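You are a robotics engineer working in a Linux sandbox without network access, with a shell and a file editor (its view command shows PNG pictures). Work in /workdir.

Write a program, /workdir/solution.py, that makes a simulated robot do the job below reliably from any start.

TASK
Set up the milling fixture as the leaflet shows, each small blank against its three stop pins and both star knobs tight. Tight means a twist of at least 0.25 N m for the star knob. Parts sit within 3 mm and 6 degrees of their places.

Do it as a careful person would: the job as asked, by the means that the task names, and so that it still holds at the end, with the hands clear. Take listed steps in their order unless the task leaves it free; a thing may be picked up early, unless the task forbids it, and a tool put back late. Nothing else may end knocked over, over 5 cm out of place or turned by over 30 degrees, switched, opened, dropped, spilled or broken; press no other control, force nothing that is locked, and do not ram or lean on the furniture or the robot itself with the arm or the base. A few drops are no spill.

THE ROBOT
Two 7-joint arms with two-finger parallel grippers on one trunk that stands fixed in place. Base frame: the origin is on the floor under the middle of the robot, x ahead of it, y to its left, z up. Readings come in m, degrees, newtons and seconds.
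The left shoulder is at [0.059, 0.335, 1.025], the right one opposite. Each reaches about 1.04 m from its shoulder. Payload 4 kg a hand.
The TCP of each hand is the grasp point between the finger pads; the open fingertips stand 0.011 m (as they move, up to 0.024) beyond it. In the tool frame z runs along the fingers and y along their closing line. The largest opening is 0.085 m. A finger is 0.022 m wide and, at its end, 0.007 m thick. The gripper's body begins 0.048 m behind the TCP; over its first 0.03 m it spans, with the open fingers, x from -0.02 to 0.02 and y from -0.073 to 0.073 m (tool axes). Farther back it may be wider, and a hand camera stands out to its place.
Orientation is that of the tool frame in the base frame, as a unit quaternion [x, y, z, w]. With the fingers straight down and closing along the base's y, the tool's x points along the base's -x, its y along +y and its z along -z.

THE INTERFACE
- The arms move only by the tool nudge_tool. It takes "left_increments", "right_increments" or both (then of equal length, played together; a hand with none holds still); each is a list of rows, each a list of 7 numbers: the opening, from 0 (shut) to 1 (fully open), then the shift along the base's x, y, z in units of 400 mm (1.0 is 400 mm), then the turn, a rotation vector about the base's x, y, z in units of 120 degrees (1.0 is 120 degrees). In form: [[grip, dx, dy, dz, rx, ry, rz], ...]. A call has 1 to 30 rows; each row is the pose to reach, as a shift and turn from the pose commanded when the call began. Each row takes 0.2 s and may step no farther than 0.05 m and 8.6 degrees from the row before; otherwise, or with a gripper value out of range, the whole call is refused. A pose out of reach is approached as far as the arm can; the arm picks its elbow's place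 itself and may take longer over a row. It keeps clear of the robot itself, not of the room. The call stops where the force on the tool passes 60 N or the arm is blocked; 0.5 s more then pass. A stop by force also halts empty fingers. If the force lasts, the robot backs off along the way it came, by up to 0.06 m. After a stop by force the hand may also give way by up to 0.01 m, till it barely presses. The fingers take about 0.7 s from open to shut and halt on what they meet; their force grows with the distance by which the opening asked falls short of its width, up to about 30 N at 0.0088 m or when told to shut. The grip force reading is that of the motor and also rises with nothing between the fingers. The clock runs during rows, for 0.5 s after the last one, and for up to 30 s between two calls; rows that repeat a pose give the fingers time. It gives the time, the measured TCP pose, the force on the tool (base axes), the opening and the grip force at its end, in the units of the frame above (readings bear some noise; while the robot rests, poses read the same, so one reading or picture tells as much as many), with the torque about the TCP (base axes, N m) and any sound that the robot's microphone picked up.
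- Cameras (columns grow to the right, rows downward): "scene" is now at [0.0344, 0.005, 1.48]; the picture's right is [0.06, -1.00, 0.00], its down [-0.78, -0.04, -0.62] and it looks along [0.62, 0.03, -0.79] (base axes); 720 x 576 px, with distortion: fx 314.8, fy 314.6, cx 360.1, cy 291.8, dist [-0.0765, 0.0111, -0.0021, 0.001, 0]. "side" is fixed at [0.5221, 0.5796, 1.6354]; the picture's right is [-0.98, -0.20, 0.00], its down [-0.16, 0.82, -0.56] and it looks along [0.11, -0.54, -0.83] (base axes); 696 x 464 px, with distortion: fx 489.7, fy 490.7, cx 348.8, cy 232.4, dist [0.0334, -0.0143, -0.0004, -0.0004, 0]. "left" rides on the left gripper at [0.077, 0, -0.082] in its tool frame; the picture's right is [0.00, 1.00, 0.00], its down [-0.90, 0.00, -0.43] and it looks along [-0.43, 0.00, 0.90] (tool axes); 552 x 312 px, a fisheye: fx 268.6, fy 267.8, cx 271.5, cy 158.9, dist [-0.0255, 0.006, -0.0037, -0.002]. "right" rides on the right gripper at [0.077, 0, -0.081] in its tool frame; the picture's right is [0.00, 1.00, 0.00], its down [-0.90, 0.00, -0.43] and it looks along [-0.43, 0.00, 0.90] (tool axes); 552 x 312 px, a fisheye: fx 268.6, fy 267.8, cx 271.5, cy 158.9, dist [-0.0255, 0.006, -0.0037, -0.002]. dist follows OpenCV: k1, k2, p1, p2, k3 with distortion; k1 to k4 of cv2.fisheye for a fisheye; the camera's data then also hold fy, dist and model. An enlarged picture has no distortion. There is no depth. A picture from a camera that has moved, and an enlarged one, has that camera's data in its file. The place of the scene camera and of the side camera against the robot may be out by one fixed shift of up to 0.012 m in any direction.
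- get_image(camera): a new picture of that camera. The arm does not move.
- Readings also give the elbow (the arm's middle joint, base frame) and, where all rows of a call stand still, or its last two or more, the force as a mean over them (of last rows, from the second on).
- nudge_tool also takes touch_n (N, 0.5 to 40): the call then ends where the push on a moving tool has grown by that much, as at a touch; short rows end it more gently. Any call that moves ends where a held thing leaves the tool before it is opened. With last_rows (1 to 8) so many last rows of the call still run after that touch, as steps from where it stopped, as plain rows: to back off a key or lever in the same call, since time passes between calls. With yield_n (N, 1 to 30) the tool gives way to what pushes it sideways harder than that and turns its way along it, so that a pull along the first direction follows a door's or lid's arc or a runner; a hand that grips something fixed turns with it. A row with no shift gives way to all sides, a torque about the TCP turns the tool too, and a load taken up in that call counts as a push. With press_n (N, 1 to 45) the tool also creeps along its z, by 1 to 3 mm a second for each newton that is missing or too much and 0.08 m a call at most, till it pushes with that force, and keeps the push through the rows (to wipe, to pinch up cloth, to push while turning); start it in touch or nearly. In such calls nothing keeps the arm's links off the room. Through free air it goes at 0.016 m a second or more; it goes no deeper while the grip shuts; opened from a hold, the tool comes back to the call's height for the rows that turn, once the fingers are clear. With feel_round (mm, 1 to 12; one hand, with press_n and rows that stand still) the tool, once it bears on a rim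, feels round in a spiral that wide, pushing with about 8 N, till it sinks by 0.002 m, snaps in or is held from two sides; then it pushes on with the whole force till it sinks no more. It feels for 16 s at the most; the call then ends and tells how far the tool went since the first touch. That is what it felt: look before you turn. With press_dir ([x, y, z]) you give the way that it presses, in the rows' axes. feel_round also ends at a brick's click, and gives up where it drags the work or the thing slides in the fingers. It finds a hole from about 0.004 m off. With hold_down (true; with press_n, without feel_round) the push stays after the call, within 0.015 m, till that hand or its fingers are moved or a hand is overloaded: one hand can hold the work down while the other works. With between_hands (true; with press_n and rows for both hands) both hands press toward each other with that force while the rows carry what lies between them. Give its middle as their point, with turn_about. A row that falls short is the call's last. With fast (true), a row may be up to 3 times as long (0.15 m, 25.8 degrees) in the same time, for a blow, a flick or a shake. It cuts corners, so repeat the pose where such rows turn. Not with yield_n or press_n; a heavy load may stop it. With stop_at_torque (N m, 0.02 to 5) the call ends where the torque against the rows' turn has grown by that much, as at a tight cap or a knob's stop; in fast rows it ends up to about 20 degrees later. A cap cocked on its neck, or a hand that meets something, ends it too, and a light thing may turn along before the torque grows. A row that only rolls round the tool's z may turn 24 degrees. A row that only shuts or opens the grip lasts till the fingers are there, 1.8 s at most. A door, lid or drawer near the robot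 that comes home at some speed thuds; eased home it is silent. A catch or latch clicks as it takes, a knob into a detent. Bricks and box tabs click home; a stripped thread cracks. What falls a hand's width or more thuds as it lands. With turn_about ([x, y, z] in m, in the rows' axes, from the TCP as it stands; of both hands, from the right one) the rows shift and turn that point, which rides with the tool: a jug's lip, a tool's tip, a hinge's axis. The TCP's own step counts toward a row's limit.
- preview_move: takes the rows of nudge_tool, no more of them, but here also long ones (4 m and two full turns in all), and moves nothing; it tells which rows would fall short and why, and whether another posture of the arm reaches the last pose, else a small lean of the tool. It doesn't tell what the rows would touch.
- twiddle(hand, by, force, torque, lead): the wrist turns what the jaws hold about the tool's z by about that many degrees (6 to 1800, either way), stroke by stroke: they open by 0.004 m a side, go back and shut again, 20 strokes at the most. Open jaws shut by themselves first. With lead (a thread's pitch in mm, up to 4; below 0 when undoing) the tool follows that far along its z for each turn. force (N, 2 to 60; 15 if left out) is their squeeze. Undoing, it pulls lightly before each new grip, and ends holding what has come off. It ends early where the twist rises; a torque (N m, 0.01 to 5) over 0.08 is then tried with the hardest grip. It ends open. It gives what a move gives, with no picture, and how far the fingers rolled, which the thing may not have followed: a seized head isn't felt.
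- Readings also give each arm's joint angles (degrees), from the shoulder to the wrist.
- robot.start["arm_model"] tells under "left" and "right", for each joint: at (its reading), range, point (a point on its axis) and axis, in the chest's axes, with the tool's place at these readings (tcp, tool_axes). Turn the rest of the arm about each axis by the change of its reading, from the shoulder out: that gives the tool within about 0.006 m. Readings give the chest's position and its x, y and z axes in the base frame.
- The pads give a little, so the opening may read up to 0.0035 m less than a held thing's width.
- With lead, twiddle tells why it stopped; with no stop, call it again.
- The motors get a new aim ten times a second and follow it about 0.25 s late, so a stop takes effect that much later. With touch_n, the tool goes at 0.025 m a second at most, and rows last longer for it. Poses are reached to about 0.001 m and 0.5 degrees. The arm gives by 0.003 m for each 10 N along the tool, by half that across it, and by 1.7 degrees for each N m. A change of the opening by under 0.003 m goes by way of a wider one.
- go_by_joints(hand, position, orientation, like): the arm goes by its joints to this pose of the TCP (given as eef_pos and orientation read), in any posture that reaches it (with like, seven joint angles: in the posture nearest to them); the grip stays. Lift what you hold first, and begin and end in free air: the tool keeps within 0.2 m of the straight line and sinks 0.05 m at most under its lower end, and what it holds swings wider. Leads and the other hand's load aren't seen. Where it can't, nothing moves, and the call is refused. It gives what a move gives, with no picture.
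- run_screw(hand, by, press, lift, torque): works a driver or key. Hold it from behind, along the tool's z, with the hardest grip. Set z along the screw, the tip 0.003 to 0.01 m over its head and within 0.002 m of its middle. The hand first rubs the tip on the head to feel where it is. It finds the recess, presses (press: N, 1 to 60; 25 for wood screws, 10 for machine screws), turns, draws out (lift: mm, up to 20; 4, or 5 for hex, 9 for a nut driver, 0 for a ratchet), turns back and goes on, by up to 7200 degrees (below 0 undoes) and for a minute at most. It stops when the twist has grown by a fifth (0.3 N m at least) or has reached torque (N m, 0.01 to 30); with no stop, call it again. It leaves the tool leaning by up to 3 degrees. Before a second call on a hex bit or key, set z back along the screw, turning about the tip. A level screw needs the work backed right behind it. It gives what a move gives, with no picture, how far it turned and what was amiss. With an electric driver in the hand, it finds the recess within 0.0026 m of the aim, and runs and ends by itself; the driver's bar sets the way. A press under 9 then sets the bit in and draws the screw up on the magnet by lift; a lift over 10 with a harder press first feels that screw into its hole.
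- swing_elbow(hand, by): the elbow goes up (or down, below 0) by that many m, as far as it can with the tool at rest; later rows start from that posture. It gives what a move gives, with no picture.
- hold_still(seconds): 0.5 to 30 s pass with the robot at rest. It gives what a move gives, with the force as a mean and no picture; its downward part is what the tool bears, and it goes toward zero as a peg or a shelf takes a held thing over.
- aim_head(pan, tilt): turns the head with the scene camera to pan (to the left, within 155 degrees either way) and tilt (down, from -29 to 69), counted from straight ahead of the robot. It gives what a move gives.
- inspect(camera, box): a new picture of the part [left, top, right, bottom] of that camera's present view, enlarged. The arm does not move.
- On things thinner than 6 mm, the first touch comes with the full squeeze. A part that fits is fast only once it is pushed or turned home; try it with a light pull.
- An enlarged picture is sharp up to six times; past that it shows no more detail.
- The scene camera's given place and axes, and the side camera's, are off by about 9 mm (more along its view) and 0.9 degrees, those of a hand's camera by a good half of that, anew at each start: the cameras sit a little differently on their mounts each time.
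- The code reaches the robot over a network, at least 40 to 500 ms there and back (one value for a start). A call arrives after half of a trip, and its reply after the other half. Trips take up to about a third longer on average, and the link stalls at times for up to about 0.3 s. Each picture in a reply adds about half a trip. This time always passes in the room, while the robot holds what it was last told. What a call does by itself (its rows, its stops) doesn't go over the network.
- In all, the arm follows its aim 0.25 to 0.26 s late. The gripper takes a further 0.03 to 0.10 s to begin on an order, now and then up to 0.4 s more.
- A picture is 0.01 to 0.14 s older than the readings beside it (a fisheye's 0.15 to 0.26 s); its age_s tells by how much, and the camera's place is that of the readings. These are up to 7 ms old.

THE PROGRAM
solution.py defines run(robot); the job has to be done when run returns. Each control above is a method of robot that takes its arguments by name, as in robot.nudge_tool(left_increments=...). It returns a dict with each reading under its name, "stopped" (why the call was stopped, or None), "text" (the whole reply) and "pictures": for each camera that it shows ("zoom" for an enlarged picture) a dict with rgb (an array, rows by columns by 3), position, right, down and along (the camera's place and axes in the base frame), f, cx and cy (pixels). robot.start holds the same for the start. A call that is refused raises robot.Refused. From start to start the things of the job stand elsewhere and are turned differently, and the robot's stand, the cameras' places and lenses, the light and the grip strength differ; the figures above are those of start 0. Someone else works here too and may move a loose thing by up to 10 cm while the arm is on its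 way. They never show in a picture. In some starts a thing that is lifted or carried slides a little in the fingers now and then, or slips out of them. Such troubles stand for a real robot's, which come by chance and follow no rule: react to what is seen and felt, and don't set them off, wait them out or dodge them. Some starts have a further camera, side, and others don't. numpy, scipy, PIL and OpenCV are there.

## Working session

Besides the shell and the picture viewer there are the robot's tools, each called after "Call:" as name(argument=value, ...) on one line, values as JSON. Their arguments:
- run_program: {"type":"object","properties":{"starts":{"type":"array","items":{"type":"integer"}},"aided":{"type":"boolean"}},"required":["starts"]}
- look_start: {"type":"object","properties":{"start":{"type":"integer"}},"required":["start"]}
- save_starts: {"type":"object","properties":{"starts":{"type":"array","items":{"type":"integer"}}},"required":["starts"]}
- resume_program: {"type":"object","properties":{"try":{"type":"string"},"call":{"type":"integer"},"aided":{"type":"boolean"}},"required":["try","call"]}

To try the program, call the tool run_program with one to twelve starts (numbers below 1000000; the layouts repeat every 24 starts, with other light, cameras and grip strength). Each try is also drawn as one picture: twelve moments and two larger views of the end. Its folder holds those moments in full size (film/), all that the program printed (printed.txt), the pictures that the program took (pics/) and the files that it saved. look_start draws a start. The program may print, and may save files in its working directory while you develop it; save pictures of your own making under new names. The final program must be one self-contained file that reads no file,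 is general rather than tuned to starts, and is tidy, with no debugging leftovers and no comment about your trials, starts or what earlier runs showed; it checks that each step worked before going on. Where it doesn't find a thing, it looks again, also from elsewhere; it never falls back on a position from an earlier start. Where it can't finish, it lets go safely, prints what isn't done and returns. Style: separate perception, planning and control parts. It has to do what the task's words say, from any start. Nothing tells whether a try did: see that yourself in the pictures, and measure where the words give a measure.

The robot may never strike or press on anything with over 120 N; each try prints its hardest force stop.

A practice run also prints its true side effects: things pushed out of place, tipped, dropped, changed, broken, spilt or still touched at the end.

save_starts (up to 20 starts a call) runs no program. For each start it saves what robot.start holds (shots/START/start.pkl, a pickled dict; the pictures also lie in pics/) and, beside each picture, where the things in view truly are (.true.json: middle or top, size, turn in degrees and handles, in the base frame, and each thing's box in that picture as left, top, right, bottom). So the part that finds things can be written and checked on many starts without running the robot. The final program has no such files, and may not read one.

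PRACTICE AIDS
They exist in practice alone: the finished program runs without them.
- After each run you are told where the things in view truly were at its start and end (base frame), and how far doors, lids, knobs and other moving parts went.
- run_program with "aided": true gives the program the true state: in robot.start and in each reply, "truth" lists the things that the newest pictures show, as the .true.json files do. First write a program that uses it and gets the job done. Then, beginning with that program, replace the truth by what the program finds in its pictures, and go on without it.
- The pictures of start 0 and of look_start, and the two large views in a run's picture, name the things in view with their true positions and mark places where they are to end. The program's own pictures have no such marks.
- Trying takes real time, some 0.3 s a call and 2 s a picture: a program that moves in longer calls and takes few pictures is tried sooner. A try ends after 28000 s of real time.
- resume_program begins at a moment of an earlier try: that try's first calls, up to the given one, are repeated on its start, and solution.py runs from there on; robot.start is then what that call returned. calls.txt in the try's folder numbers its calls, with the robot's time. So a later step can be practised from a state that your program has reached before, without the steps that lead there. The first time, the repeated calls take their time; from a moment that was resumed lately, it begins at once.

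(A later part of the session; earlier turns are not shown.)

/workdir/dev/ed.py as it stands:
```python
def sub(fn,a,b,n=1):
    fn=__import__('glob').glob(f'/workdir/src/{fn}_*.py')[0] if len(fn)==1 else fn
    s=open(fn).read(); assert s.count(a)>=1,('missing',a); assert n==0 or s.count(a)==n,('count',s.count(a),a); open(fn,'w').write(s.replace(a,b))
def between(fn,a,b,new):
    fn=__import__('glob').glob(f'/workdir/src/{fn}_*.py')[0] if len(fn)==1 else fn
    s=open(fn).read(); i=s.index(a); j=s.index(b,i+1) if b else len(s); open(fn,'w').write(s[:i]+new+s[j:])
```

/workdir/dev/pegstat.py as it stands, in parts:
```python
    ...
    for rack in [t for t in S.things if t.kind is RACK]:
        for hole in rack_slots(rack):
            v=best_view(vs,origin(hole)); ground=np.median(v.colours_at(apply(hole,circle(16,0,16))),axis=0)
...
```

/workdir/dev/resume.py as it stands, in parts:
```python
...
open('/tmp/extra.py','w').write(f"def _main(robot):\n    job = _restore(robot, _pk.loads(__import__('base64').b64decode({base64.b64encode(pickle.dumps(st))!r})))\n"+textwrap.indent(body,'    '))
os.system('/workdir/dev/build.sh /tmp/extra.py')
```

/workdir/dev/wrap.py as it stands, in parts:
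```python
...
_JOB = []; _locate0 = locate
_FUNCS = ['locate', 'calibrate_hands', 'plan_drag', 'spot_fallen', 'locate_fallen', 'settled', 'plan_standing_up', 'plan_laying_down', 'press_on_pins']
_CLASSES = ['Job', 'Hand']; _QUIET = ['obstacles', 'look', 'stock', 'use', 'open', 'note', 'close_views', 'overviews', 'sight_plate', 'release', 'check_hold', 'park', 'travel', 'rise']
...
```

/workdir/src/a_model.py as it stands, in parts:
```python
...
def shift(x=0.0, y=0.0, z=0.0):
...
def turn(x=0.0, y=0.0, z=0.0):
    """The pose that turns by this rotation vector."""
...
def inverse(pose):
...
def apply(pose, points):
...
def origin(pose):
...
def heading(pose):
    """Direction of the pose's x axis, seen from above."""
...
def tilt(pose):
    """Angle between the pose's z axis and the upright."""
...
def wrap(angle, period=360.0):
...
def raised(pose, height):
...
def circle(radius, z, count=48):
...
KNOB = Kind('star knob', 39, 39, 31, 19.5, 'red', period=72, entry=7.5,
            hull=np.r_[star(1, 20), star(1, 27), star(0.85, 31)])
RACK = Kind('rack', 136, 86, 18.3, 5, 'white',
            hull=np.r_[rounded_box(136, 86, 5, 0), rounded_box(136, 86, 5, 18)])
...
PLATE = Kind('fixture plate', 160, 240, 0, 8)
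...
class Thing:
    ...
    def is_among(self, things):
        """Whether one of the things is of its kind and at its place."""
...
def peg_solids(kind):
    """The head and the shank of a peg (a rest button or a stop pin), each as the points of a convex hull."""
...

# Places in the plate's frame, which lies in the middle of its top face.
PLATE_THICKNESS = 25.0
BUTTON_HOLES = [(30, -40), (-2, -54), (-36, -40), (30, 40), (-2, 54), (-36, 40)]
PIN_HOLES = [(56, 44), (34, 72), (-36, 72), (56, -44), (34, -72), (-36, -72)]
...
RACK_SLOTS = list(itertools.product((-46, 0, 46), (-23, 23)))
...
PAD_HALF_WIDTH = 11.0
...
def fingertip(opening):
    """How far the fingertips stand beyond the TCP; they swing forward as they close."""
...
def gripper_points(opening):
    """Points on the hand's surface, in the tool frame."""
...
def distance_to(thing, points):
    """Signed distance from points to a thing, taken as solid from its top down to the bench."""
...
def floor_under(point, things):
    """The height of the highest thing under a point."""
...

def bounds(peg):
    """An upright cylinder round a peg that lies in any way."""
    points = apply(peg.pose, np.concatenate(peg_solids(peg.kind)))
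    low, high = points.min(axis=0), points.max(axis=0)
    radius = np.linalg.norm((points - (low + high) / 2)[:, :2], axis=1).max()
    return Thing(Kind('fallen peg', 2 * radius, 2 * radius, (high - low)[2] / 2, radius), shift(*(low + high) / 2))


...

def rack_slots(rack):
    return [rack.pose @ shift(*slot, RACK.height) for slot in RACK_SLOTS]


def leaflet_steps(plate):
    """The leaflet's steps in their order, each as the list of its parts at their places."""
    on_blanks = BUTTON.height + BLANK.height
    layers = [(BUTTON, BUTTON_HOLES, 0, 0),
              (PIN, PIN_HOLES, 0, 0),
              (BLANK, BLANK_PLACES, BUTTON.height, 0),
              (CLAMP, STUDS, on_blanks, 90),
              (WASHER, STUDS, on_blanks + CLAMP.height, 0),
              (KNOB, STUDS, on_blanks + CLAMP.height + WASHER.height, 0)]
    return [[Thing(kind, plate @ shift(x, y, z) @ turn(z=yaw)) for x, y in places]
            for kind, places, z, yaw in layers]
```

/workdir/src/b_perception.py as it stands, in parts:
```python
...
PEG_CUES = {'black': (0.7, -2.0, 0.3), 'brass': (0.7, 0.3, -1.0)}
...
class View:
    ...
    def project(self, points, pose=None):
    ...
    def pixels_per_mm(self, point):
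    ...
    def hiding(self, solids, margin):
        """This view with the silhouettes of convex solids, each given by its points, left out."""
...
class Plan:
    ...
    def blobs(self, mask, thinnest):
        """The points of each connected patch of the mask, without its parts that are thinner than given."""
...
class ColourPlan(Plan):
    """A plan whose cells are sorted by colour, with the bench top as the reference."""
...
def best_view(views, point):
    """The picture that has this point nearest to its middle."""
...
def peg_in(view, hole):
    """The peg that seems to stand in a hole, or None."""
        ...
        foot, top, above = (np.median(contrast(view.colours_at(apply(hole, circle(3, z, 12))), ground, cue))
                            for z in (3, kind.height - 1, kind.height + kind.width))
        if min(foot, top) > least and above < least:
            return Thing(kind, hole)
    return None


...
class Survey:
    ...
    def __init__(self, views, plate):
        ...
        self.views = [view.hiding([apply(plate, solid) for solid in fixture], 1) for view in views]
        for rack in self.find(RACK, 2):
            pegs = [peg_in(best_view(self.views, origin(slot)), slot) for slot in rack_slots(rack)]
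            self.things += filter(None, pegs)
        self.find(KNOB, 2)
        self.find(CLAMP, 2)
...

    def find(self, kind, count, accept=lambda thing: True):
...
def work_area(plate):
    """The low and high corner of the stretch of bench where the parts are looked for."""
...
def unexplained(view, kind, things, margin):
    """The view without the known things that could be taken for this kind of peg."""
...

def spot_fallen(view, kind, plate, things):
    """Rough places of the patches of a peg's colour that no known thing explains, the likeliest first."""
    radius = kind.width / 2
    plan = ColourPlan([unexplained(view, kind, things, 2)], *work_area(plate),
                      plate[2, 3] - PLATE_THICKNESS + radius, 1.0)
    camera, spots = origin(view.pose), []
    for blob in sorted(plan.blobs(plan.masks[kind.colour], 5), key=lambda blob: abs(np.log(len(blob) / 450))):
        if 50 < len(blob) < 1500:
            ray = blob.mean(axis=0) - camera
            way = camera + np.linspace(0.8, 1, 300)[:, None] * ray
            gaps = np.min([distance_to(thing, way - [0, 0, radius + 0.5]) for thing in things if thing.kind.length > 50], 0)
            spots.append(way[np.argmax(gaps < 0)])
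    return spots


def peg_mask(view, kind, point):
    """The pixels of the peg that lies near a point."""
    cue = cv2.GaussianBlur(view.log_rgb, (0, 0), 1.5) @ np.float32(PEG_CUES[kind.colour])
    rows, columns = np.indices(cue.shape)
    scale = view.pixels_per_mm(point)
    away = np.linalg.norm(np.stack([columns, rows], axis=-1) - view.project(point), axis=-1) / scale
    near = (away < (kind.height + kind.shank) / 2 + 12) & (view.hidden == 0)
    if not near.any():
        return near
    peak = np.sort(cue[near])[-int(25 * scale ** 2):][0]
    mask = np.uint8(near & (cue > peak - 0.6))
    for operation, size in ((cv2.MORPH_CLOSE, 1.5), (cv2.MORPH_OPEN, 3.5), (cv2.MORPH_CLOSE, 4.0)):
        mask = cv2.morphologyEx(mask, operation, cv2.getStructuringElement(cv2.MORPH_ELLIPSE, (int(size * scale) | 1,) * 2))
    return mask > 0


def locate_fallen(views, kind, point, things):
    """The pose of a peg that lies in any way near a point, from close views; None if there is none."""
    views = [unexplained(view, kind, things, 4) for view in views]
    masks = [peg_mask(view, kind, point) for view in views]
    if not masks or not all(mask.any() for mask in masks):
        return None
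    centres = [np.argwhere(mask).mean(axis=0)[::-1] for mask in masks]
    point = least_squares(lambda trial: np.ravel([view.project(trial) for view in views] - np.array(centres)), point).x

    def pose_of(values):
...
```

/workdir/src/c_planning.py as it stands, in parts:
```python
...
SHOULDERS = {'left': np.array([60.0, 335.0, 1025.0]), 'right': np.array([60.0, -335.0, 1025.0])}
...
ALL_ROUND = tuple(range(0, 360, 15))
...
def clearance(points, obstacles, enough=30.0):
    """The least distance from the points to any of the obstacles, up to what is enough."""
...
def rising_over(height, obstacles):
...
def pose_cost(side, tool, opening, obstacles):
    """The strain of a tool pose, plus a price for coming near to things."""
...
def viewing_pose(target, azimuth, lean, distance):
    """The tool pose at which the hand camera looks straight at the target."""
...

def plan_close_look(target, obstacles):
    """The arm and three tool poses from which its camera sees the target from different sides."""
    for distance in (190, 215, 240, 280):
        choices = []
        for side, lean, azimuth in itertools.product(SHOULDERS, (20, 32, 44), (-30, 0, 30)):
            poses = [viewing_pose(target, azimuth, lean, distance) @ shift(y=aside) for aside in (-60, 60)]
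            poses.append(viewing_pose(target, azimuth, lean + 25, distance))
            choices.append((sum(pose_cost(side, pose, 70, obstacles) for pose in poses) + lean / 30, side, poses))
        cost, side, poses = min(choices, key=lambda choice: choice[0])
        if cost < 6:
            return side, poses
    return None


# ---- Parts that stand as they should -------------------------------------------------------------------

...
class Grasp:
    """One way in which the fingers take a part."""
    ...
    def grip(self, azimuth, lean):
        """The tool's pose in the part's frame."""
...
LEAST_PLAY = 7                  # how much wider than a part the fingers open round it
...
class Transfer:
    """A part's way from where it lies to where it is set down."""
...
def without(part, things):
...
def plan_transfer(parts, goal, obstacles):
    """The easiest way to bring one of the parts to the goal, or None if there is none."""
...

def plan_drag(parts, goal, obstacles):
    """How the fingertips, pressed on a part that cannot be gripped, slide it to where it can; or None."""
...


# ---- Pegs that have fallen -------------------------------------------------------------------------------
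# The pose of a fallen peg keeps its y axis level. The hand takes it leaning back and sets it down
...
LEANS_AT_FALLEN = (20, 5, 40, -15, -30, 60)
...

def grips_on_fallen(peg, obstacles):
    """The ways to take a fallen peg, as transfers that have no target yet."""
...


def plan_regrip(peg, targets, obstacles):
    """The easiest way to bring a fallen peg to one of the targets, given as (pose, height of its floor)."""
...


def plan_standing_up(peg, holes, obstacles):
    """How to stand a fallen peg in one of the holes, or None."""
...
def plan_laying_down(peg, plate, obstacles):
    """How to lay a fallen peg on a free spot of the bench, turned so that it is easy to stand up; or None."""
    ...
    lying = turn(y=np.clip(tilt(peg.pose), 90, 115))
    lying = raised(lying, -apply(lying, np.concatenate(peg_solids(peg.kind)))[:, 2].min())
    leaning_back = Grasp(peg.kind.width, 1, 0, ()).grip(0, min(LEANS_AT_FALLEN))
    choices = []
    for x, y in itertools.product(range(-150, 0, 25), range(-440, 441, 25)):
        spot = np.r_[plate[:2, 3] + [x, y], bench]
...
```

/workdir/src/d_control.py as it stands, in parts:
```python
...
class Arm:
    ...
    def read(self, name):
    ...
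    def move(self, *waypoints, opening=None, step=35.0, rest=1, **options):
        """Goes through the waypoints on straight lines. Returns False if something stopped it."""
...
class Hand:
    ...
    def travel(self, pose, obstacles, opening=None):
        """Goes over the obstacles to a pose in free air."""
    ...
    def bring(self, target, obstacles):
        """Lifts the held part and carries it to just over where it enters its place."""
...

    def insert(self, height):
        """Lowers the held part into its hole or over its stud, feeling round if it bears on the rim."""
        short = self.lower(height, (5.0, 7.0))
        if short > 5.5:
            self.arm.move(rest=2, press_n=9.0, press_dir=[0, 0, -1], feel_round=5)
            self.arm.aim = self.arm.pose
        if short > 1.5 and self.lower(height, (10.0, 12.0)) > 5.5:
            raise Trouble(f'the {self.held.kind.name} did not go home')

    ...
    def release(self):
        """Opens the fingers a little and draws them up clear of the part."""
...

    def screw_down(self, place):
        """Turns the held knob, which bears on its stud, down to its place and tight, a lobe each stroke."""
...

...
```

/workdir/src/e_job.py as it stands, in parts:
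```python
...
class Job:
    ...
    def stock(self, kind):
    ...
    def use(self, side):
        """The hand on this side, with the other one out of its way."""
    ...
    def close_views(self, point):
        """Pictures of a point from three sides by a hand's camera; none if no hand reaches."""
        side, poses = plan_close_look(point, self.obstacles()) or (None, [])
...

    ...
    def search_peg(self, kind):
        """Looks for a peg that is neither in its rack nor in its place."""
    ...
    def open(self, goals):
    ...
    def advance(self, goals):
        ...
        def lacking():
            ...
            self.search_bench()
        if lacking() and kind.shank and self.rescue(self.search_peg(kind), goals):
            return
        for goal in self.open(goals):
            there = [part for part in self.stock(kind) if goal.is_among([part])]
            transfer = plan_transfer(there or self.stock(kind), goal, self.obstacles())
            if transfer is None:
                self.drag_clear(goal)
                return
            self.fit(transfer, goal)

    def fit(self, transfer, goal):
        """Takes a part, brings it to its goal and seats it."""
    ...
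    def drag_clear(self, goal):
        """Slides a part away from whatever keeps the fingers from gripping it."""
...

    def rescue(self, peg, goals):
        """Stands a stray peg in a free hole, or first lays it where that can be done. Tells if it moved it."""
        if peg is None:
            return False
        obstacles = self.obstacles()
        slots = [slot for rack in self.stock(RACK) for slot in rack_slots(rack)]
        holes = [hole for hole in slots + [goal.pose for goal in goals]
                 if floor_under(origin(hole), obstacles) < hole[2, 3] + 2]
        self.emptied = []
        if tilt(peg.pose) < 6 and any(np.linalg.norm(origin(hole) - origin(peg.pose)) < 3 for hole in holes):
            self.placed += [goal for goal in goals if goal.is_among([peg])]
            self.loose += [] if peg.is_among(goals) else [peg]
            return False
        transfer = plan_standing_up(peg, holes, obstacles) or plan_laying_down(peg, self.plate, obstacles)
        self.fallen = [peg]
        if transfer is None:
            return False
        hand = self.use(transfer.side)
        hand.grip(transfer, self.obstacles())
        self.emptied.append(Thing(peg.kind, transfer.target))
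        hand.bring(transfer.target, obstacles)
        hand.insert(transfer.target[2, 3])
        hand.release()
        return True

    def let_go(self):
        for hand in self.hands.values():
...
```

```bash
cd /workdir/runs; awk '/^48 t/,/^55 t/' 018_start5/trace.txt | cut -c1-230; echo; awk '/^329 t/,/^335 t/' 018_start5/trace.txt | cut -c1-230; echo;  awk '/^123 t/,/^128 t/' 018_start5/trace.txt | cut -c1-230; echo; awk '/^280 t/,/^286 t/' 018_start5/trace.txt | cut -c1-230; echo; awk '/^362 t/,/^367 t/' 018_start9/trace.txt | cut -c1-230; cd ../dev; python3 fal.py 018_start5:20,104 018_start9:111,117
```

```text
48 t88.1 l  n6 g70 d[  0.7  68.8 -19.1]  <678.3 84.1 839.7 h-30.2 t44.9> F [-0.1  0.1  0.3] T [0.01, 0.01, 0.02] w70.4/0   
  = settled rest button<731.7 43.5 770.6 h-58.6 t86.5> [50] -> rest button<731.7 43.5 770.2 h121.4 t90.0> 0.0s
  = locate_fallen (view20, view21, view22) rest button [729.5  53.9 773.3] [50] -> rest button<731.7 43.5 770.2 h121.4 t90.0> 0.4s
  = search_peg  rest button -> rest button<731.7 43.5 770.2 h121.4 t90.0> 0.6s
>> rescue rest button<731.7 43.5 770.2 h121.4 t90.0> [6]
  = plan_standing_up rest button<731.7 43.5 770.2 h121.4 t90.0> [7] [50] -> Transfer('left', rest button<731.7 43.5 770.2 h121.4 t90.0>, <-17.7 -0.0 26.4 h-180.0 t30.0>, 16, <608.3 233.6 759.7 h122.7 t0.0>, 9.08, 7) 0.1s
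>> grip Transfer('left', rest button<731.7 43.5 770.2 h121.4 t90.0>, <-17.7 -0.0 26.4 h-180.0 t30.0>, 16, <608.3 233.6 759.7 h122.7 t0.0>, 9.08, 7) [51]
50 t91.4 l  n9 g23 d[ 40.3 -17.9 -25.5]  <717.3 66.1 814.5 h-58.5 t60.1> F [ 0.1  0.  -0.3] T [-0.01, -0.03, 0.0] w23.1/0   
51 t93.3 l  n7 g23 d[  0.1  -0.  -26.5] {'touch_n': 5.0} <717.6 65.8 787.6 h-58.5 t60.1> F [-0.6  0.   0.2] T [-0.03, 0.03, -0.02] w23.1/0   
52 t94.7 l  n3 g0 d[0. 0. 0.]  <717.7 65.9 787.7 h-58.5 t60.1> F [0.2 0.2 0.1] T [0.03, -0.03, 0.0] w15.7/25   
>> bring <608.3 233.6 759.7 h122.7 t0.0> [50]
53 t96.2 l  n5 g0 d[ 0.   0.  19.5]  <718.4 66.2 807.4 h-58.4 t60.0> F [-0.1 -0.8  0.3] T [0.01, 0.02, 0.01] w15.7/24   
      truth rest button [0.733, 0.044, 0.792] yaw -146.0 tilt 90 
54 t98.2 l  n18 g0 d[-100.2  152.8    2.3]  <688.2 110.2 859.0 h-58.5 t34.1> F [ 0.  -0.3  0. ] T [0.1, 0.01, 0.04] w0.0/19 q [-24, 67, -69, 82, 57, 40, 11] STOP the held thing left the tool 
      truth rest button [0.74, 0.079, 0.775] yaw 71.0 tilt 180 
!! bring Trouble a rest button slipped out of the fingers
!! rescue Trouble a rest button slipped out of the fingers
!! advance Trouble a rest button slipped out of the fingers
>> let_go
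>> put_back [51]
>> put_back [51]
>> take_stock [6]
55 t101.6 l  n14 g0 d[-188.2  339.8  141. ]  <500.8 451.8 999.7 h15.2 t14.9> F [-0.6  0.1  0.2] T [0.03, -0.04, 0.0] w0.0/19 q [-62, 25, -65, 101, 32, 56, -29]  




018_start5 20 <731.7 43.5 770.2 h121.4 t90.0> [0.09 0.1  0.09 0.09 0.09]
018_start5 104 <689.8 87.1 771.1 h74.8 t90.0> [0.21 0.21 0.16 0.21 0.15]
018_start9 111 <600.1 -214.8 764.4 h-98.7 t90.0> [0.12 0.16 0.12 0.12 0.17]
018_start9 117 <612.7 -201.1 764.4 h-107.1 t90.0> [0.11 0.11 0.17 0.11 0.16]
```

View /tmp/m0.png

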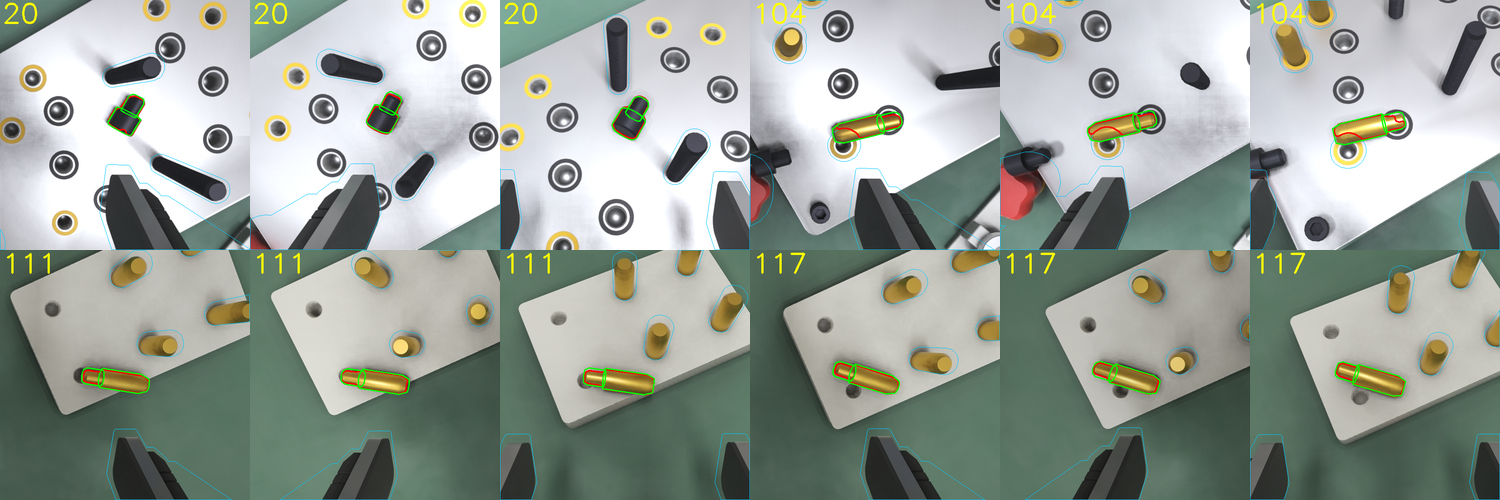

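```bash
cd /workdir/runs; cat ../dev/tr.sh; p(){ awk -v a=$2 -v b=$3 '/^[0-9]+ t/{c=$1} c>=a&&c<=b' $1/trace.txt | grep -v '^>>\|^!! [ra]\|settled\|search_peg' | cut -c1-210; echo; }; p 018_start5 329 334; p 018_start5 123 127; p 018_start5 280 285; p 018_start9 362 366; grep -n "Trouble" 011_start5/trace.txt | head -3
```

```text
#!/bin/sh
# compact trace filter
sed "s/{'touch_n': \([0-9.]*\)}/tn\1/; s/{'press_n': \([0-9.]*\)[^}]*}/pr\1/; s/ t[0-9.]* \([lr]\) / \1/; s/  */ /g" | grep -v '>> bring\|>> lower' | cut -c1-${1:-220}
330 t598.0 l  n18 g28 d[ 54.4 -17.1  -1.6]  <696.2 107.5 836.8 h75.0 t30.1> F [-0.3 -0.3 -0.1] T [-0.03, 0.04, 0.01] w27.7/0 q [9, 64, 11, 43, -40, 81, -69]  
331 t600.8 l  n11 g28 d[ -0.1  -0.  -43.6] {'touch_n': 5.0} <695.7 107.2 792.5 h74.8 t30.2> F [ 0.3  0.2 -0.7] T [0.0, -0.03, 0.01] w27.7/0   
332 t602.3 l  n3 g0 d[0. 0. 0.]  <695.7 107.2 792.5 h74.8 t30.2> F [-0.1  0.1 -0. ] T [0.03, -0.03, -0.04] w12.0/25   
333 t603.9 l  n5 g0 d[ 0.   0.  19.5]  <695.4 107.2 812.1 h74.8 t30.2> F [-0.8  1.1 -0.6] T [0.0, -0.01, -0.02] w12.0/24   
      truth stop pin [0.692, 0.095, 0.789] yaw -15.0 tilt 90 
334 t605.8 l  n24 g0 d[ -25.6 -129.    -0.9]  <690.3 79.0 882.1 h52.8 t13.8> F [-0.1 -0.7  0. ] T [0.11, 0.0, -0.01] w0.0/20 q [20, 59, 15, 41, -27, 81, -61] STOP the held thing left the tool 
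      truth stop pin [0.758, 0.187, 0.746] yaw -14.0 tilt 90 
!! bring Trouble a stop pin slipped out of the fingers

124 t222.8 l  n16 g32 d[ 60.8  14.5 -20.5]  <573.0 464.4 794.3 h87.1 t29.8> F [0.  0.1 0.1] T [0.0, 0.03, 0.01] w32.3/0 q [-16, 57, 25, 73, -45, 79, -32]  
      truth rest button [0.564, 0.384, 0.748] yaw -52.0 tilt 90 
125 t224.7 l  n7 g32 d[  0.1  -0.  -26.5] {'touch_n': 5.0} <572.8 464.3 767.3 h87.3 t30.1> F [ 0.6 -0.3 -0.1] T [0.0, 0.03, 0.01] w32.3/0   
126 t226.3 l  n3 g0 d[0. 0. 0.]  <573.9 464.3 767.3 h87.3 t30.1> F [ 0.1 -0.  -0.2] T [0.02, 0.0, 0.02] w0.0/20   
!! grip Trouble the fingers missed the rest button
127 t227.6 l  n3 g7 d[0. 0. 0.]  <573.9 464.3 767.3 h87.3 t30.1> F [ 0.1 -0.2  0.1] T [0.03, 0.02, -0.01] w8.2/0   

281 t504.4 l  n5 g32 d[ 47.3 -23.3 -21.6]  <713.6 99.7 819.2 h-36.4 t40.1> F [ 0.1  0.1 -0.2] T [0.01, -0.01, 0.04] w32.7/0   
282 t506.4 l  n7 g32 d[ -0.    0.1 -26.6] {'touch_n': 5.0} <713.6 100.4 792.3 h-36.4 t40.1> F [ 0.2 -0.8  0.2] T [0.0, -0.03, -0.02] w32.7/0   
283 t507.7 l  n3 g0 d[0. 0. 0.]  <713.6 100.5 792.4 h-36.4 t40.1> F [0.1 0.1 0.3] T [0.03, 0.02, 0.01] w15.3/24   
284 t509.2 l  n5 g0 d[ 0.   0.  19.5]  <713.6 100.8 811.8 h-36.4 t40.1> F [ 0.1  0.  -0.2] T [0.0, 0.02, -0.01] w15.3/25   
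285 t511.6 l  n22 g0 d[-139.5  362.6  -18.6]  <665.5 228.4 824.1 h9.6 t17.6> F [-0.7  0.7  0.1] T [-0.23, 0.01, -0.06] w0.0/18 q [11, 43, 2, 89, 0, 30, -19] STOP the held thing left the tool 
      truth rest button [0.704, 0.155, 0.772] yaw -13.0 tilt 92 
!! bring Trouble a rest button slipped out of the fingers

363 t699.6 r  n6 g56 d[47.   5.8 -3.3]  <584.7 -220.9 827.9 h-8.5 t19.9> F [-0.   0.1  0.2] T [-0.01, -0.02, 0.0] w56.4/0   
364 t702.5 r  n11 g56 d[  0.1  -0.  -43.5] {'touch_n': 5.0} <585.2 -221.4 784.1 h-8.5 t19.9> F [-0.1 -0.5 -0.7] T [0.0, 0.01, 0.01] w56.4/0   
365 t704.1 r  n3 g0 d[0. 0. 0.]  <585.9 -220.7 788.2 h-8.6 t20.2> F [-0.8 -0.4  3.4] T [0.0, -0.12, -0.01] w0.0/25   
      truth stop pin [0.61, -0.209, 0.764] yaw -19.0 tilt 90 
!! grip Trouble the fingers missed the stop pin
366 t706.1 r  n3 g7 d[0. 0. 0.]  <585.8 -220.7 788.3 h-8.5 t20.2> F [-0.1 -0.2  0.2] T [0.01, 0.0, 0.01] w7.9/0   

491:!! fit Trouble knob
508:    raise Trouble('knob')
509:<run_path>.Trouble: knob
```

```bash
cd /workdir/dev; cp -r ../src /tmp/src_018; cat > /tmp/e1.py <<'EOF'
import sys; sys.path.insert(0,'/workdir/dev')
from ed import *
between('a','def rack_slots','def leaflet_steps','''def holes_in(things):
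    """The poses of the holes for pegs in those of the things that have any."""
    places = {PLATE: PIN_HOLES + BUTTON_HOLES, RACK: RACK_SLOTS}
    return [thing.pose @ shift(*at, thing.kind.height) for thing in things for at in places.get(thing.kind, [])]


''')
sub('a','''def bounds(peg):
    """An upright cylinder round a peg that lies in any way."""
    points = apply(peg.pose, np.concatenate(peg_solids(peg.kind)))
''','''def bounds(peg):
    """An upright cylinder round a peg that lies in any way."""
    points = peg_points(peg.kind, peg.pose)
''')
sub('a','''# Places in the plate's frame''','''def peg_points(kind, pose):
    return apply(pose, np.concatenate(peg_solids(kind)))


# Places in the plate's frame''')
sub('b','''                            for z in (3, kind.height - 1, kind.height + kind.width))
        if min(foot, top) > least and above < least:''','''                            for z in (3, kind.height - 1, kind.height + 0.72 * kind.width))
        if min(foot, top) > least and above < 0.82 * top:''')
between('b','        for rack in self.find(RACK, 2):','        self.find(KNOB, 2)','''        for hole in holes_in(self.find(RACK, 2)):
            self.things += filter(None, [peg_in(best_view(self.views, origin(hole)), hole)])
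''')
between('b','def spot_fallen',None,'''def spot_fallen(view, kind, plate, things):
    """Rough places of the patches of a peg's colour that no known thing explains, the likeliest first."""
    radius = kind.width / 2
    plan = ColourPlan([unexplained(view, kind, things, 2)], *work_area(plate),
                      plate[2, 3] - PLATE_THICKNESS + radius, 1.0)
    floors = [thing for thing in things if thing.kind.length > 50]
    camera, spots = origin(view.pose), []
    for blob in sorted(plan.blobs(plan.masks[kind.colour], 5), key=lambda blob: abs(np.log(len(blob) / 450))):
        ray = camera + np.linspace(0.8, 1, 300)[:, None] * (blob.mean(axis=0) - camera)
        gaps = np.array([distance_to(floor, ray - [0, 0, radius + 0.5]) for floor in floors])
        met = np.argmax(gaps.min(axis=0) < 0)
        if 50 < len(blob) < 1500 and floors[gaps[:, met].argmin()].kind.name != 'backdrop':
            spots.append(ray[met])
    return spots


def peg_masks(views, kind, point):
    """For each view, the pixels of the peg that lies near a point."""
    cues, scales = [], [view.pixels_per_mm(point) for view in views]
    for view, scale in zip(views, scales):
        cue = cv2.GaussianBlur(view.log_rgb, (0, 0), 1.5) @ np.float32(PEG_CUES[kind.colour])
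        away = np.linalg.norm(np.indices(cue.shape)[::-1].transpose(1, 2, 0) - view.project(point), axis=-1)
        near = (away / scale < (kind.height + kind.shank) / 2 + 14) & (view.hidden == 0)
        cues.append(np.where(near, cue, -np.inf))
    peaks = [np.sort(cue, axis=None)[-int(25 * scale ** 2):][0] for cue, scale in zip(cues, scales)]
    masks = []
    for cue, peak, scale in zip(cues, peaks, scales):
        mask = np.uint8(cue > max(peak, np.median(peaks)) - 0.6)
        for operation, size in ((cv2.MORPH_CLOSE, 1.5), (cv2.MORPH_OPEN, 3.5), (cv2.MORPH_CLOSE, 4.0)):
            disc = cv2.getStructuringElement(cv2.MORPH_ELLIPSE, (int(size * scale) | 1,) * 2)
            mask = cv2.morphologyEx(mask, operation, disc)
        masks.append(mask > 0)
    return masks


def locate_fallen(views, kind, point, things):
    """The pose of a peg that lies in any way near a point, from close views; None if there is none."""
    views = [unexplained(view, kind, things, 4) for view in views]
    masks = peg_masks(views, kind, point)
    centres = [(view, np.argwhere(mask).mean(axis=0)[::-1]) for view, mask in zip(views, masks) if mask.any()]
    if len(centres) < 2:
        return None
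    point = least_squares(lambda trial: np.ravel([view.project(trial) - seen for view, seen in centres]), point).x
    level = point[2] + kind.width / 2
    views = [view.hiding([thing.points().clip([-np.inf, -np.inf, level]) for thing in things if thing.top > level], 2)
             for view in views]
    rim = max((hole[2, 3] for hole in holes_in(things) if np.linalg.norm(hole[:2, 3] - point[:2]) < 8), default=0)

    def pose_of(values):
        return (shift(*point + values[:3]) @ turn(z=5 * values[3]) @ turn(y=5 * values[4])
                @ shift(z=0.37 * kind.shank - kind.height / 2))

    def misfit(values):
        head, shank = (apply(pose_of(values), solid) for solid in peg_solids(kind))
        wrong = 0.0
        for view, mask in zip(views, masks):
            drawn = np.zeros(mask.shape, np.uint8)
            for solid in (head, shank.clip([-np.inf, -np.inf, rim])):
                cv2.fillConvexPoly(drawn, cv2.convexHull(np.int32(8 * view.project(solid))), 1, shift=3)
            wrong += np.count_nonzero((drawn != mask) & (view.hidden == 0))
        return wrong / sum(map(np.count_nonzero, masks))

    def refined(start):
        return minimize(misfit, start, method='Nelder-Mead',
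                        options={'initial_simplex': start + 2 * np.eye(6, 5), 'xatol': 0.05, 'fatol': 0.001}).x

    starts = [np.array([0, 0, 0, yaw, pitch]) / 5 for pitch in range(0, 181, 30)
              for yaw in range(0, 360, 20 if pitch % 180 else 360)]
    best = min(map(refined, sorted(starts, key=misfit)[:5] + [starts[0], starts[-1]]), key=misfit)
    best = min(best, refined(best + np.array([0, 0, 0, 0, 180]) / 5), key=misfit)
    return settled(Thing(kind, pose_of(best)), things) if misfit(best) < 0.5 else None


def settled(peg, things):
    """The peg exactly upright, level or upside down and on its floor, if it was measured nearly so."""
    axis, middle = peg.pose[:3, 2], [0, 0, peg.kind.height / 2]
    angle = tilt(peg.pose)
    if abs(wrap(angle, 90)) < 10:
        angle -= wrap(angle, 90)
    yaw = np.degrees(np.arctan2(axis[1], axis[0]))
    pose = shift(*apply(peg.pose, middle)) @ turn(z=yaw) @ turn(y=angle) @ inverse(shift(*middle))
    gap = peg_points(peg.kind, pose)[:, 2].min() - floor_under(apply(pose, middle), things)
    return Thing(peg.kind, raised(pose, -gap) if abs(gap) < 2.5 else pose)


''')
between('c','def plan_close_look','# ---- Parts that stand as','''def plan_close_look(target, obstacles):
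    """The arm and four tool poses from which its camera sees the target from different sides; or None."""
    for slant, distance in itertools.product((0.65, 0.3), (175, 205, 240, 280)):
        choices = []
        for side, lean, azimuth in itertools.product(SHOULDERS, (20, 32, 44), (-30, 0, 30)):
            poses = [viewing_pose(target, azimuth, lean + more, distance) @ shift(y=aside * slant * distance)
                     for aside, more in ((-1, 5), (0, 30), (1, 5), (0, 0))]
            choices.append((sum(pose_cost(side, pose, 70, obstacles) for pose in poses) + lean / 30, side, poses))
        cost, side, poses = min(choices, key=lambda choice: choice[0])
        if cost < 7:
            return side, poses
    return None


''')
between('c','def plan_drag','# ---- Pegs that have fallen','''def ways_out(points, distance, others):
    """The level shifts that bring these points no nearer to anything, those into most room first."""
    for offset in sorted(circle(distance, 0, 18), key=lambda offset: -clearance(points + offset, others)):
        rooms = [clearance(points + share * offset, others) for share in np.linspace(0, 1, 12)]
        if min(rooms) > min(rooms[0] - 0.2, 4):
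            yield offset


def plan_slide(part, offset, tips, width, others):
    """The easiest way to move the lowest corner of the fingertips from one of these points by the offset."""
    best, least = None, np.inf
    for point, side, azimuth, lean in itertools.product(tips, SHOULDERS, range(-90, 91, 30), (15, 29, 43, 55)):
        tool = shift(*point) @ Grasp(width, 0, PAD_HALF_WIDTH * np.cos(np.radians(lean)), ()).grip(azimuth, lean)
        cost = lean / 30
        for share in np.linspace(0, 1, 5):
            cost += pose_cost(side, shift(*share * offset) @ tool, width, others) / 2 if cost < least else 0
        if cost < least:
            least = cost
            best = Transfer(side, part, inverse(part.pose) @ tool, width, shift(*offset) @ part.pose, cost, play=0)
    return best


def plan_drag(parts, goal, obstacles):
    """How the fingertips, pressed on a part that cannot be gripped, slide it to where it can; or None."""
    for distance, part in itertools.product((25, 45, 70, 100), parts):
        others = rising_over(part.pose[2, 3], without(part, obstacles))
        for offset in ways_out(part.points(), distance, others):
            moved = Thing(part.kind, shift(*offset) @ part.pose)
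            if clearance(moved.points(), others) > 15 and plan_transfer([moved], goal, without(part, obstacles)):
                transfer = plan_slide(part, offset, [apply(part.pose, [0, 0, part.kind.height])], 10, others)
                if transfer:
                    return transfer
    return None


''')
between('c','def grips_on_fallen','def plan_regrip','''def floor_of(peg, obstacles):
    """The height down to which the fingers go beside a fallen peg."""
    middle = peg_points(peg.kind, peg.pose).mean(axis=0)
    return max(floor_under(middle, obstacles), apply(peg.pose, [0, 0, peg.kind.height / 2])[2] - 9)


def hold_depth(tool, width, contacts):
    """How far the best of the points of contact lies inside the edge of the pads."""
    x, _, z = apply(inverse(tool), contacts).T
    return np.minimum(PAD_HALF_WIDTH - np.abs(x), fingertip(width) - z).max()


def grips_on_fallen(peg, obstacles):
    """The ways to take a fallen peg, by its sides or by its ends, as transfers that have no target yet."""
    kind, floor = peg.kind, floor_of(peg, obstacles)
    others = rising_over(floor, obstacles)
    holds = [(kind.width, np.linspace(0.15, 0.85, 7) * kind.height, (0, 180), 0)]
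    if abs(tilt(peg.pose) - 90) < 10:
        holds.append((kind.height + kind.shank, [(kind.height - kind.shank) / 2], (90, 270), 3))
    rolls = ALL_ROUND[::2] if abs(peg.pose[2, 2]) > 0.99 else [0]
    for roll, (width, stations, azimuths, price) in itertools.product(rolls, holds):
        pose = peg.pose @ turn(z=roll)
        contacts = apply(pose, [(0, 0, z) for z in stations])
        frame = shift(*contacts.mean(axis=0)[:2], floor) @ turn(z=heading(pose @ turn(z=90)) - 90)
        for azimuth, lean, ahead in itertools.product(azimuths, LEANS_AT_FALLEN, (-6, -3, 0.5, 3, 5.5, 8, 12, 16)):
            tool = frame @ Grasp(width, 1, ahead, ()).grip(azimuth, lean)
            depth = hold_depth(tool, width, contacts)
            for side in SHOULDERS if depth > 2.5 else []:
                cost = (pose_cost(side, tool, width + LEAST_PLAY, others) + price + max(0, 5.5 - depth)
                        + abs(lean - 20) / 30 + abs(ahead - 5.5) / 10)
                if np.isfinite(cost):
                    yield Transfer(side, Thing(kind, pose), inverse(pose) @ tool, width, None, cost)


''')
sub('c','-apply(lying, np.concatenate(peg_solids(peg.kind)))[:, 2].min()','-peg_points(peg.kind, lying)[:, 2].min()')
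sub('c','range(-440, 441, 25)','range(-400, 401, 25)')
s=open('/workdir/src/c_planning.py').read().rstrip('\n')+'''


def plan_sweep(peg, obstacles):
    """How the shut fingers push a peg out of a corner where it cannot be gripped; or None."""
    floor, round_it = floor_of(peg, obstacles), bounds(peg)
    others = rising_over(floor, obstacles)
    middle, radius = np.r_[round_it.pose[:2, 3], floor + 2], round_it.kind.corner
    for push in (35, 20, 10):
        for offset in ways_out(peg_points(peg.kind, peg.pose), push, others):
            for gap, angle in itertools.product((5, 12, 22), (0, 15, -15, 30, -30)):
                behind = apply(turn(z=angle), -offset / push * (radius + gap))
                transfer = plan_slide(peg, offset / push * (push + gap), [middle + behind], 0, others)
                if transfer and abs(np.sin(np.radians(angle))) * (radius + gap) < peg.kind.width / 2 + 7:
                    if clearance(apply(peg.pose @ transfer.grip, gripper_points(0)), [round_it]) > 0:
                        return transfer
    return None


'''
open('/workdir/src/c_planning.py','w').write(s)
sub('d','''    def screw_down''','''    def sweep(self, transfer, obstacles):
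        """Pushes a part along with the shut fingers, gently."""
        arm, tool = self.arm, transfer.part.pose @ transfer.grip
        self.travel(raised(tool, 30), obstacles, transfer.opening)
        arm.move(raised(tool, 20), tool, step=5.0, touch_n=4.0)
        arm.move(transfer.target @ transfer.grip, step=4.0, touch_n=3.0)
        arm.move(raised(arm.aim, 30), step=10.0)

    def screw_down''')
sub('e','from three sides','from several sides')
sub('e','''        for goal in self.open(goals):
            there = [part for part in self.stock(kind) if goal.is_among([part])]
            transfer = plan_transfer(there or self.stock(kind), goal, self.obstacles())
            if transfer is None:
                self.drag_clear(goal)
                return
            self.fit(transfer, goal)
''','''        for goal in self.open(goals):
            there = [part for part in self.stock(kind) if goal.is_among([part])]
            transfer = plan_transfer(there or self.stock(kind), goal, self.obstacles())
            if transfer:
                self.fit(transfer, goal)
        if self.open(goals) and not self.fitted:
            self.drag_clear(self.open(goals)[0])
''')
between('e','    def rescue','    def let_go','''    def rescue(self, peg, goals):
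        """Stands a stray peg in a free hole, or first moves it to where that can be done. False if neither works."""
        obstacles = self.obstacles()
        holes = [hole for hole in holes_in(self.stock(RACK)) + [goal.pose for goal in goals]
                 if floor_under(origin(hole), obstacles) < hole[2, 3] + 2]
        if tilt(peg.pose) > 1 or all(np.linalg.norm(origin(hole) - origin(peg.pose)) > 3.5 for hole in holes):
            self.fallen = [peg]
            transfer = plan_standing_up(peg, holes, obstacles) or plan_laying_down(peg, self.plate, obstacles)
            if transfer is None:
                transfer = plan_sweep(peg, obstacles)
                if transfer:
                    self.use(transfer.side).sweep(transfer, self.obstacles())
                return transfer is not None
            hand = self.use(transfer.side)
            hand.grip(transfer, self.obstacles())
            hand.bring(transfer.target, obstacles)
            hand.insert(transfer.target[2, 3], slack=2.5)
            hand.release()
            peg = Thing(peg.kind, transfer.target)
        self.emptied = []
        self.fitted = [goal for goal in goals if tilt(peg.pose) < 1 and goal.is_among([peg])]
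        return True

''')
sub('e','''        if lacking() and kind.shank and self.rescue(self.search_peg(kind), goals):
            return
''','''        stray = lacking() and kind.shank and self.search_peg(kind)
        if stray and self.rescue(stray, goals):
            return
''')
sub('d','''    def insert(self, height):''','''    def insert(self, height, slack=5.5):''')
sub('d','''        if short > 5.5:''','''        if short > slack:''')
sub('d','''(10.0, 12.0)) > 5.5:''','''(10.0, 12.0)) > slack:''')
EOF
python3 /tmp/e1.py; sed -i "s/rack_slots(rack)/holes_in([rack])/" pegstat.py; sed -i "s/'plan_laying_down', /'plan_laying_down', 'plan_sweep', /" wrap.py; ./build.sh; python3 plan_test.py ../runs/018_start{2,5,6,9}
```

```text
1724 dev/core.py
../runs/018_start2 {'rack': 2, 'p pin': 6, 'utton': 6, ' knob': 2, 'clamp': 2, 'blank': 2, ' tray': 2, 'asher': 2, 'kdrop': 13} 2.6s [[], [array([1044.59,  457.12,  746.65])]]
r1.3/22/16 l1.3/22/15 l1.6/22/15 l0.0/22/15 l0.0/22/16 l0.9/29/16 r1.1/29/16 l0.8/29/15 r0.2/22/16 r0.8/22/16 r0.3/22/16 r0.4/22/16 r2.6/22/15   NONE small blank ('<772.0 183.6 740.2 h-1.5 t0.0>', '<772.0 208.6 740.2 h-1.5 t0.0>', '<776.3 208.6 786.7 h-0.0 t165.0>') 0.1s l2.7/29/16 r1.0/22/16 l4.8/29/13 r3.4/22/13 r0.0/22/16 l2.4/29/8 
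../runs/018_start5 {'rack': 2, 'utton': 6, 'p pin': 6, ' knob': 2, 'clamp': 2, 'blank': 2, ' tray': 2, 'asher': 2, 'kdrop': 12} 2.4s [[], [array([1042.52,  456.03,  746.15])]]
r1.2/22/15 l1.3/22/16 l1.7/22/15 l0.0/22/15 l0.0/22/16 l0.9/29/16 l1.0/22/16 l0.6/22/16 r0.1/22/15 r0.8/22/16 r0.3/22/16 r0.4/22/16 l1.8/22/16 r4.1/29/16 l2.8/29/16 r1.0/22/16 l5.3/29/10 r3.0/22/13 r0.0/22/16 l2.9/15/12 
../runs/018_start6 {'rack': 2, 'utton': 6, 'p pin': 6, ' knob': 2, 'clamp': 2, 'blank': 2, ' tray': 2, 'asher': 2, 'kdrop': 13} 2.4s [[], [array([1043.47,  456.83,  747.07])]]
r1.1/22/15 r1.2/22/16 l1.7/22/16 l0.0/22/16 l0.0/22/16 l0.9/29/16 l1.1/22/16 l0.6/22/16 r0.1/22/15 r0.8/22/15 r0.3/22/16 r0.4/22/16 l2.5/22/16   NONE small blank ('<794.1 184.7 740.6 h172.3 t0.0>', '<810.2 203.8 740.6 h172.3 t0.0>', '<814.5 203.8 787.1 h0.0 t165.0>') 0.1s l2.7/29/16 r1.0/22/16 l4.5/29/13 l3.3/22/13 r0.0/22/14 l0.0/22/16 
../runs/018_start9 {'rack': 2, 'utton': 6, 'p pin': 6, ' knob': 2, 'clamp': 2, 'blank': 2, ' tray': 2, 'asher': 2, 'kdrop': 13} 2.3s [[], [array([1043.67,  455.72,  746.64])]]
r1.1/22/16 r1.1/22/16 l1.7/22/15 l0.0/22/15 l0.0/22/16 l0.9/29/16 r1.1/29/15 l1.0/29/16 r0.1/22/16 r0.8/22/16 r0.3/22/16 r0.4/22/16 l0.7/15/16 r1.6/22/16 l2.4/29/16 r1.3/22/16 l4.9/29/13 r3.1/22/13 r0.0/22/16 l0.1/22/16 
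```

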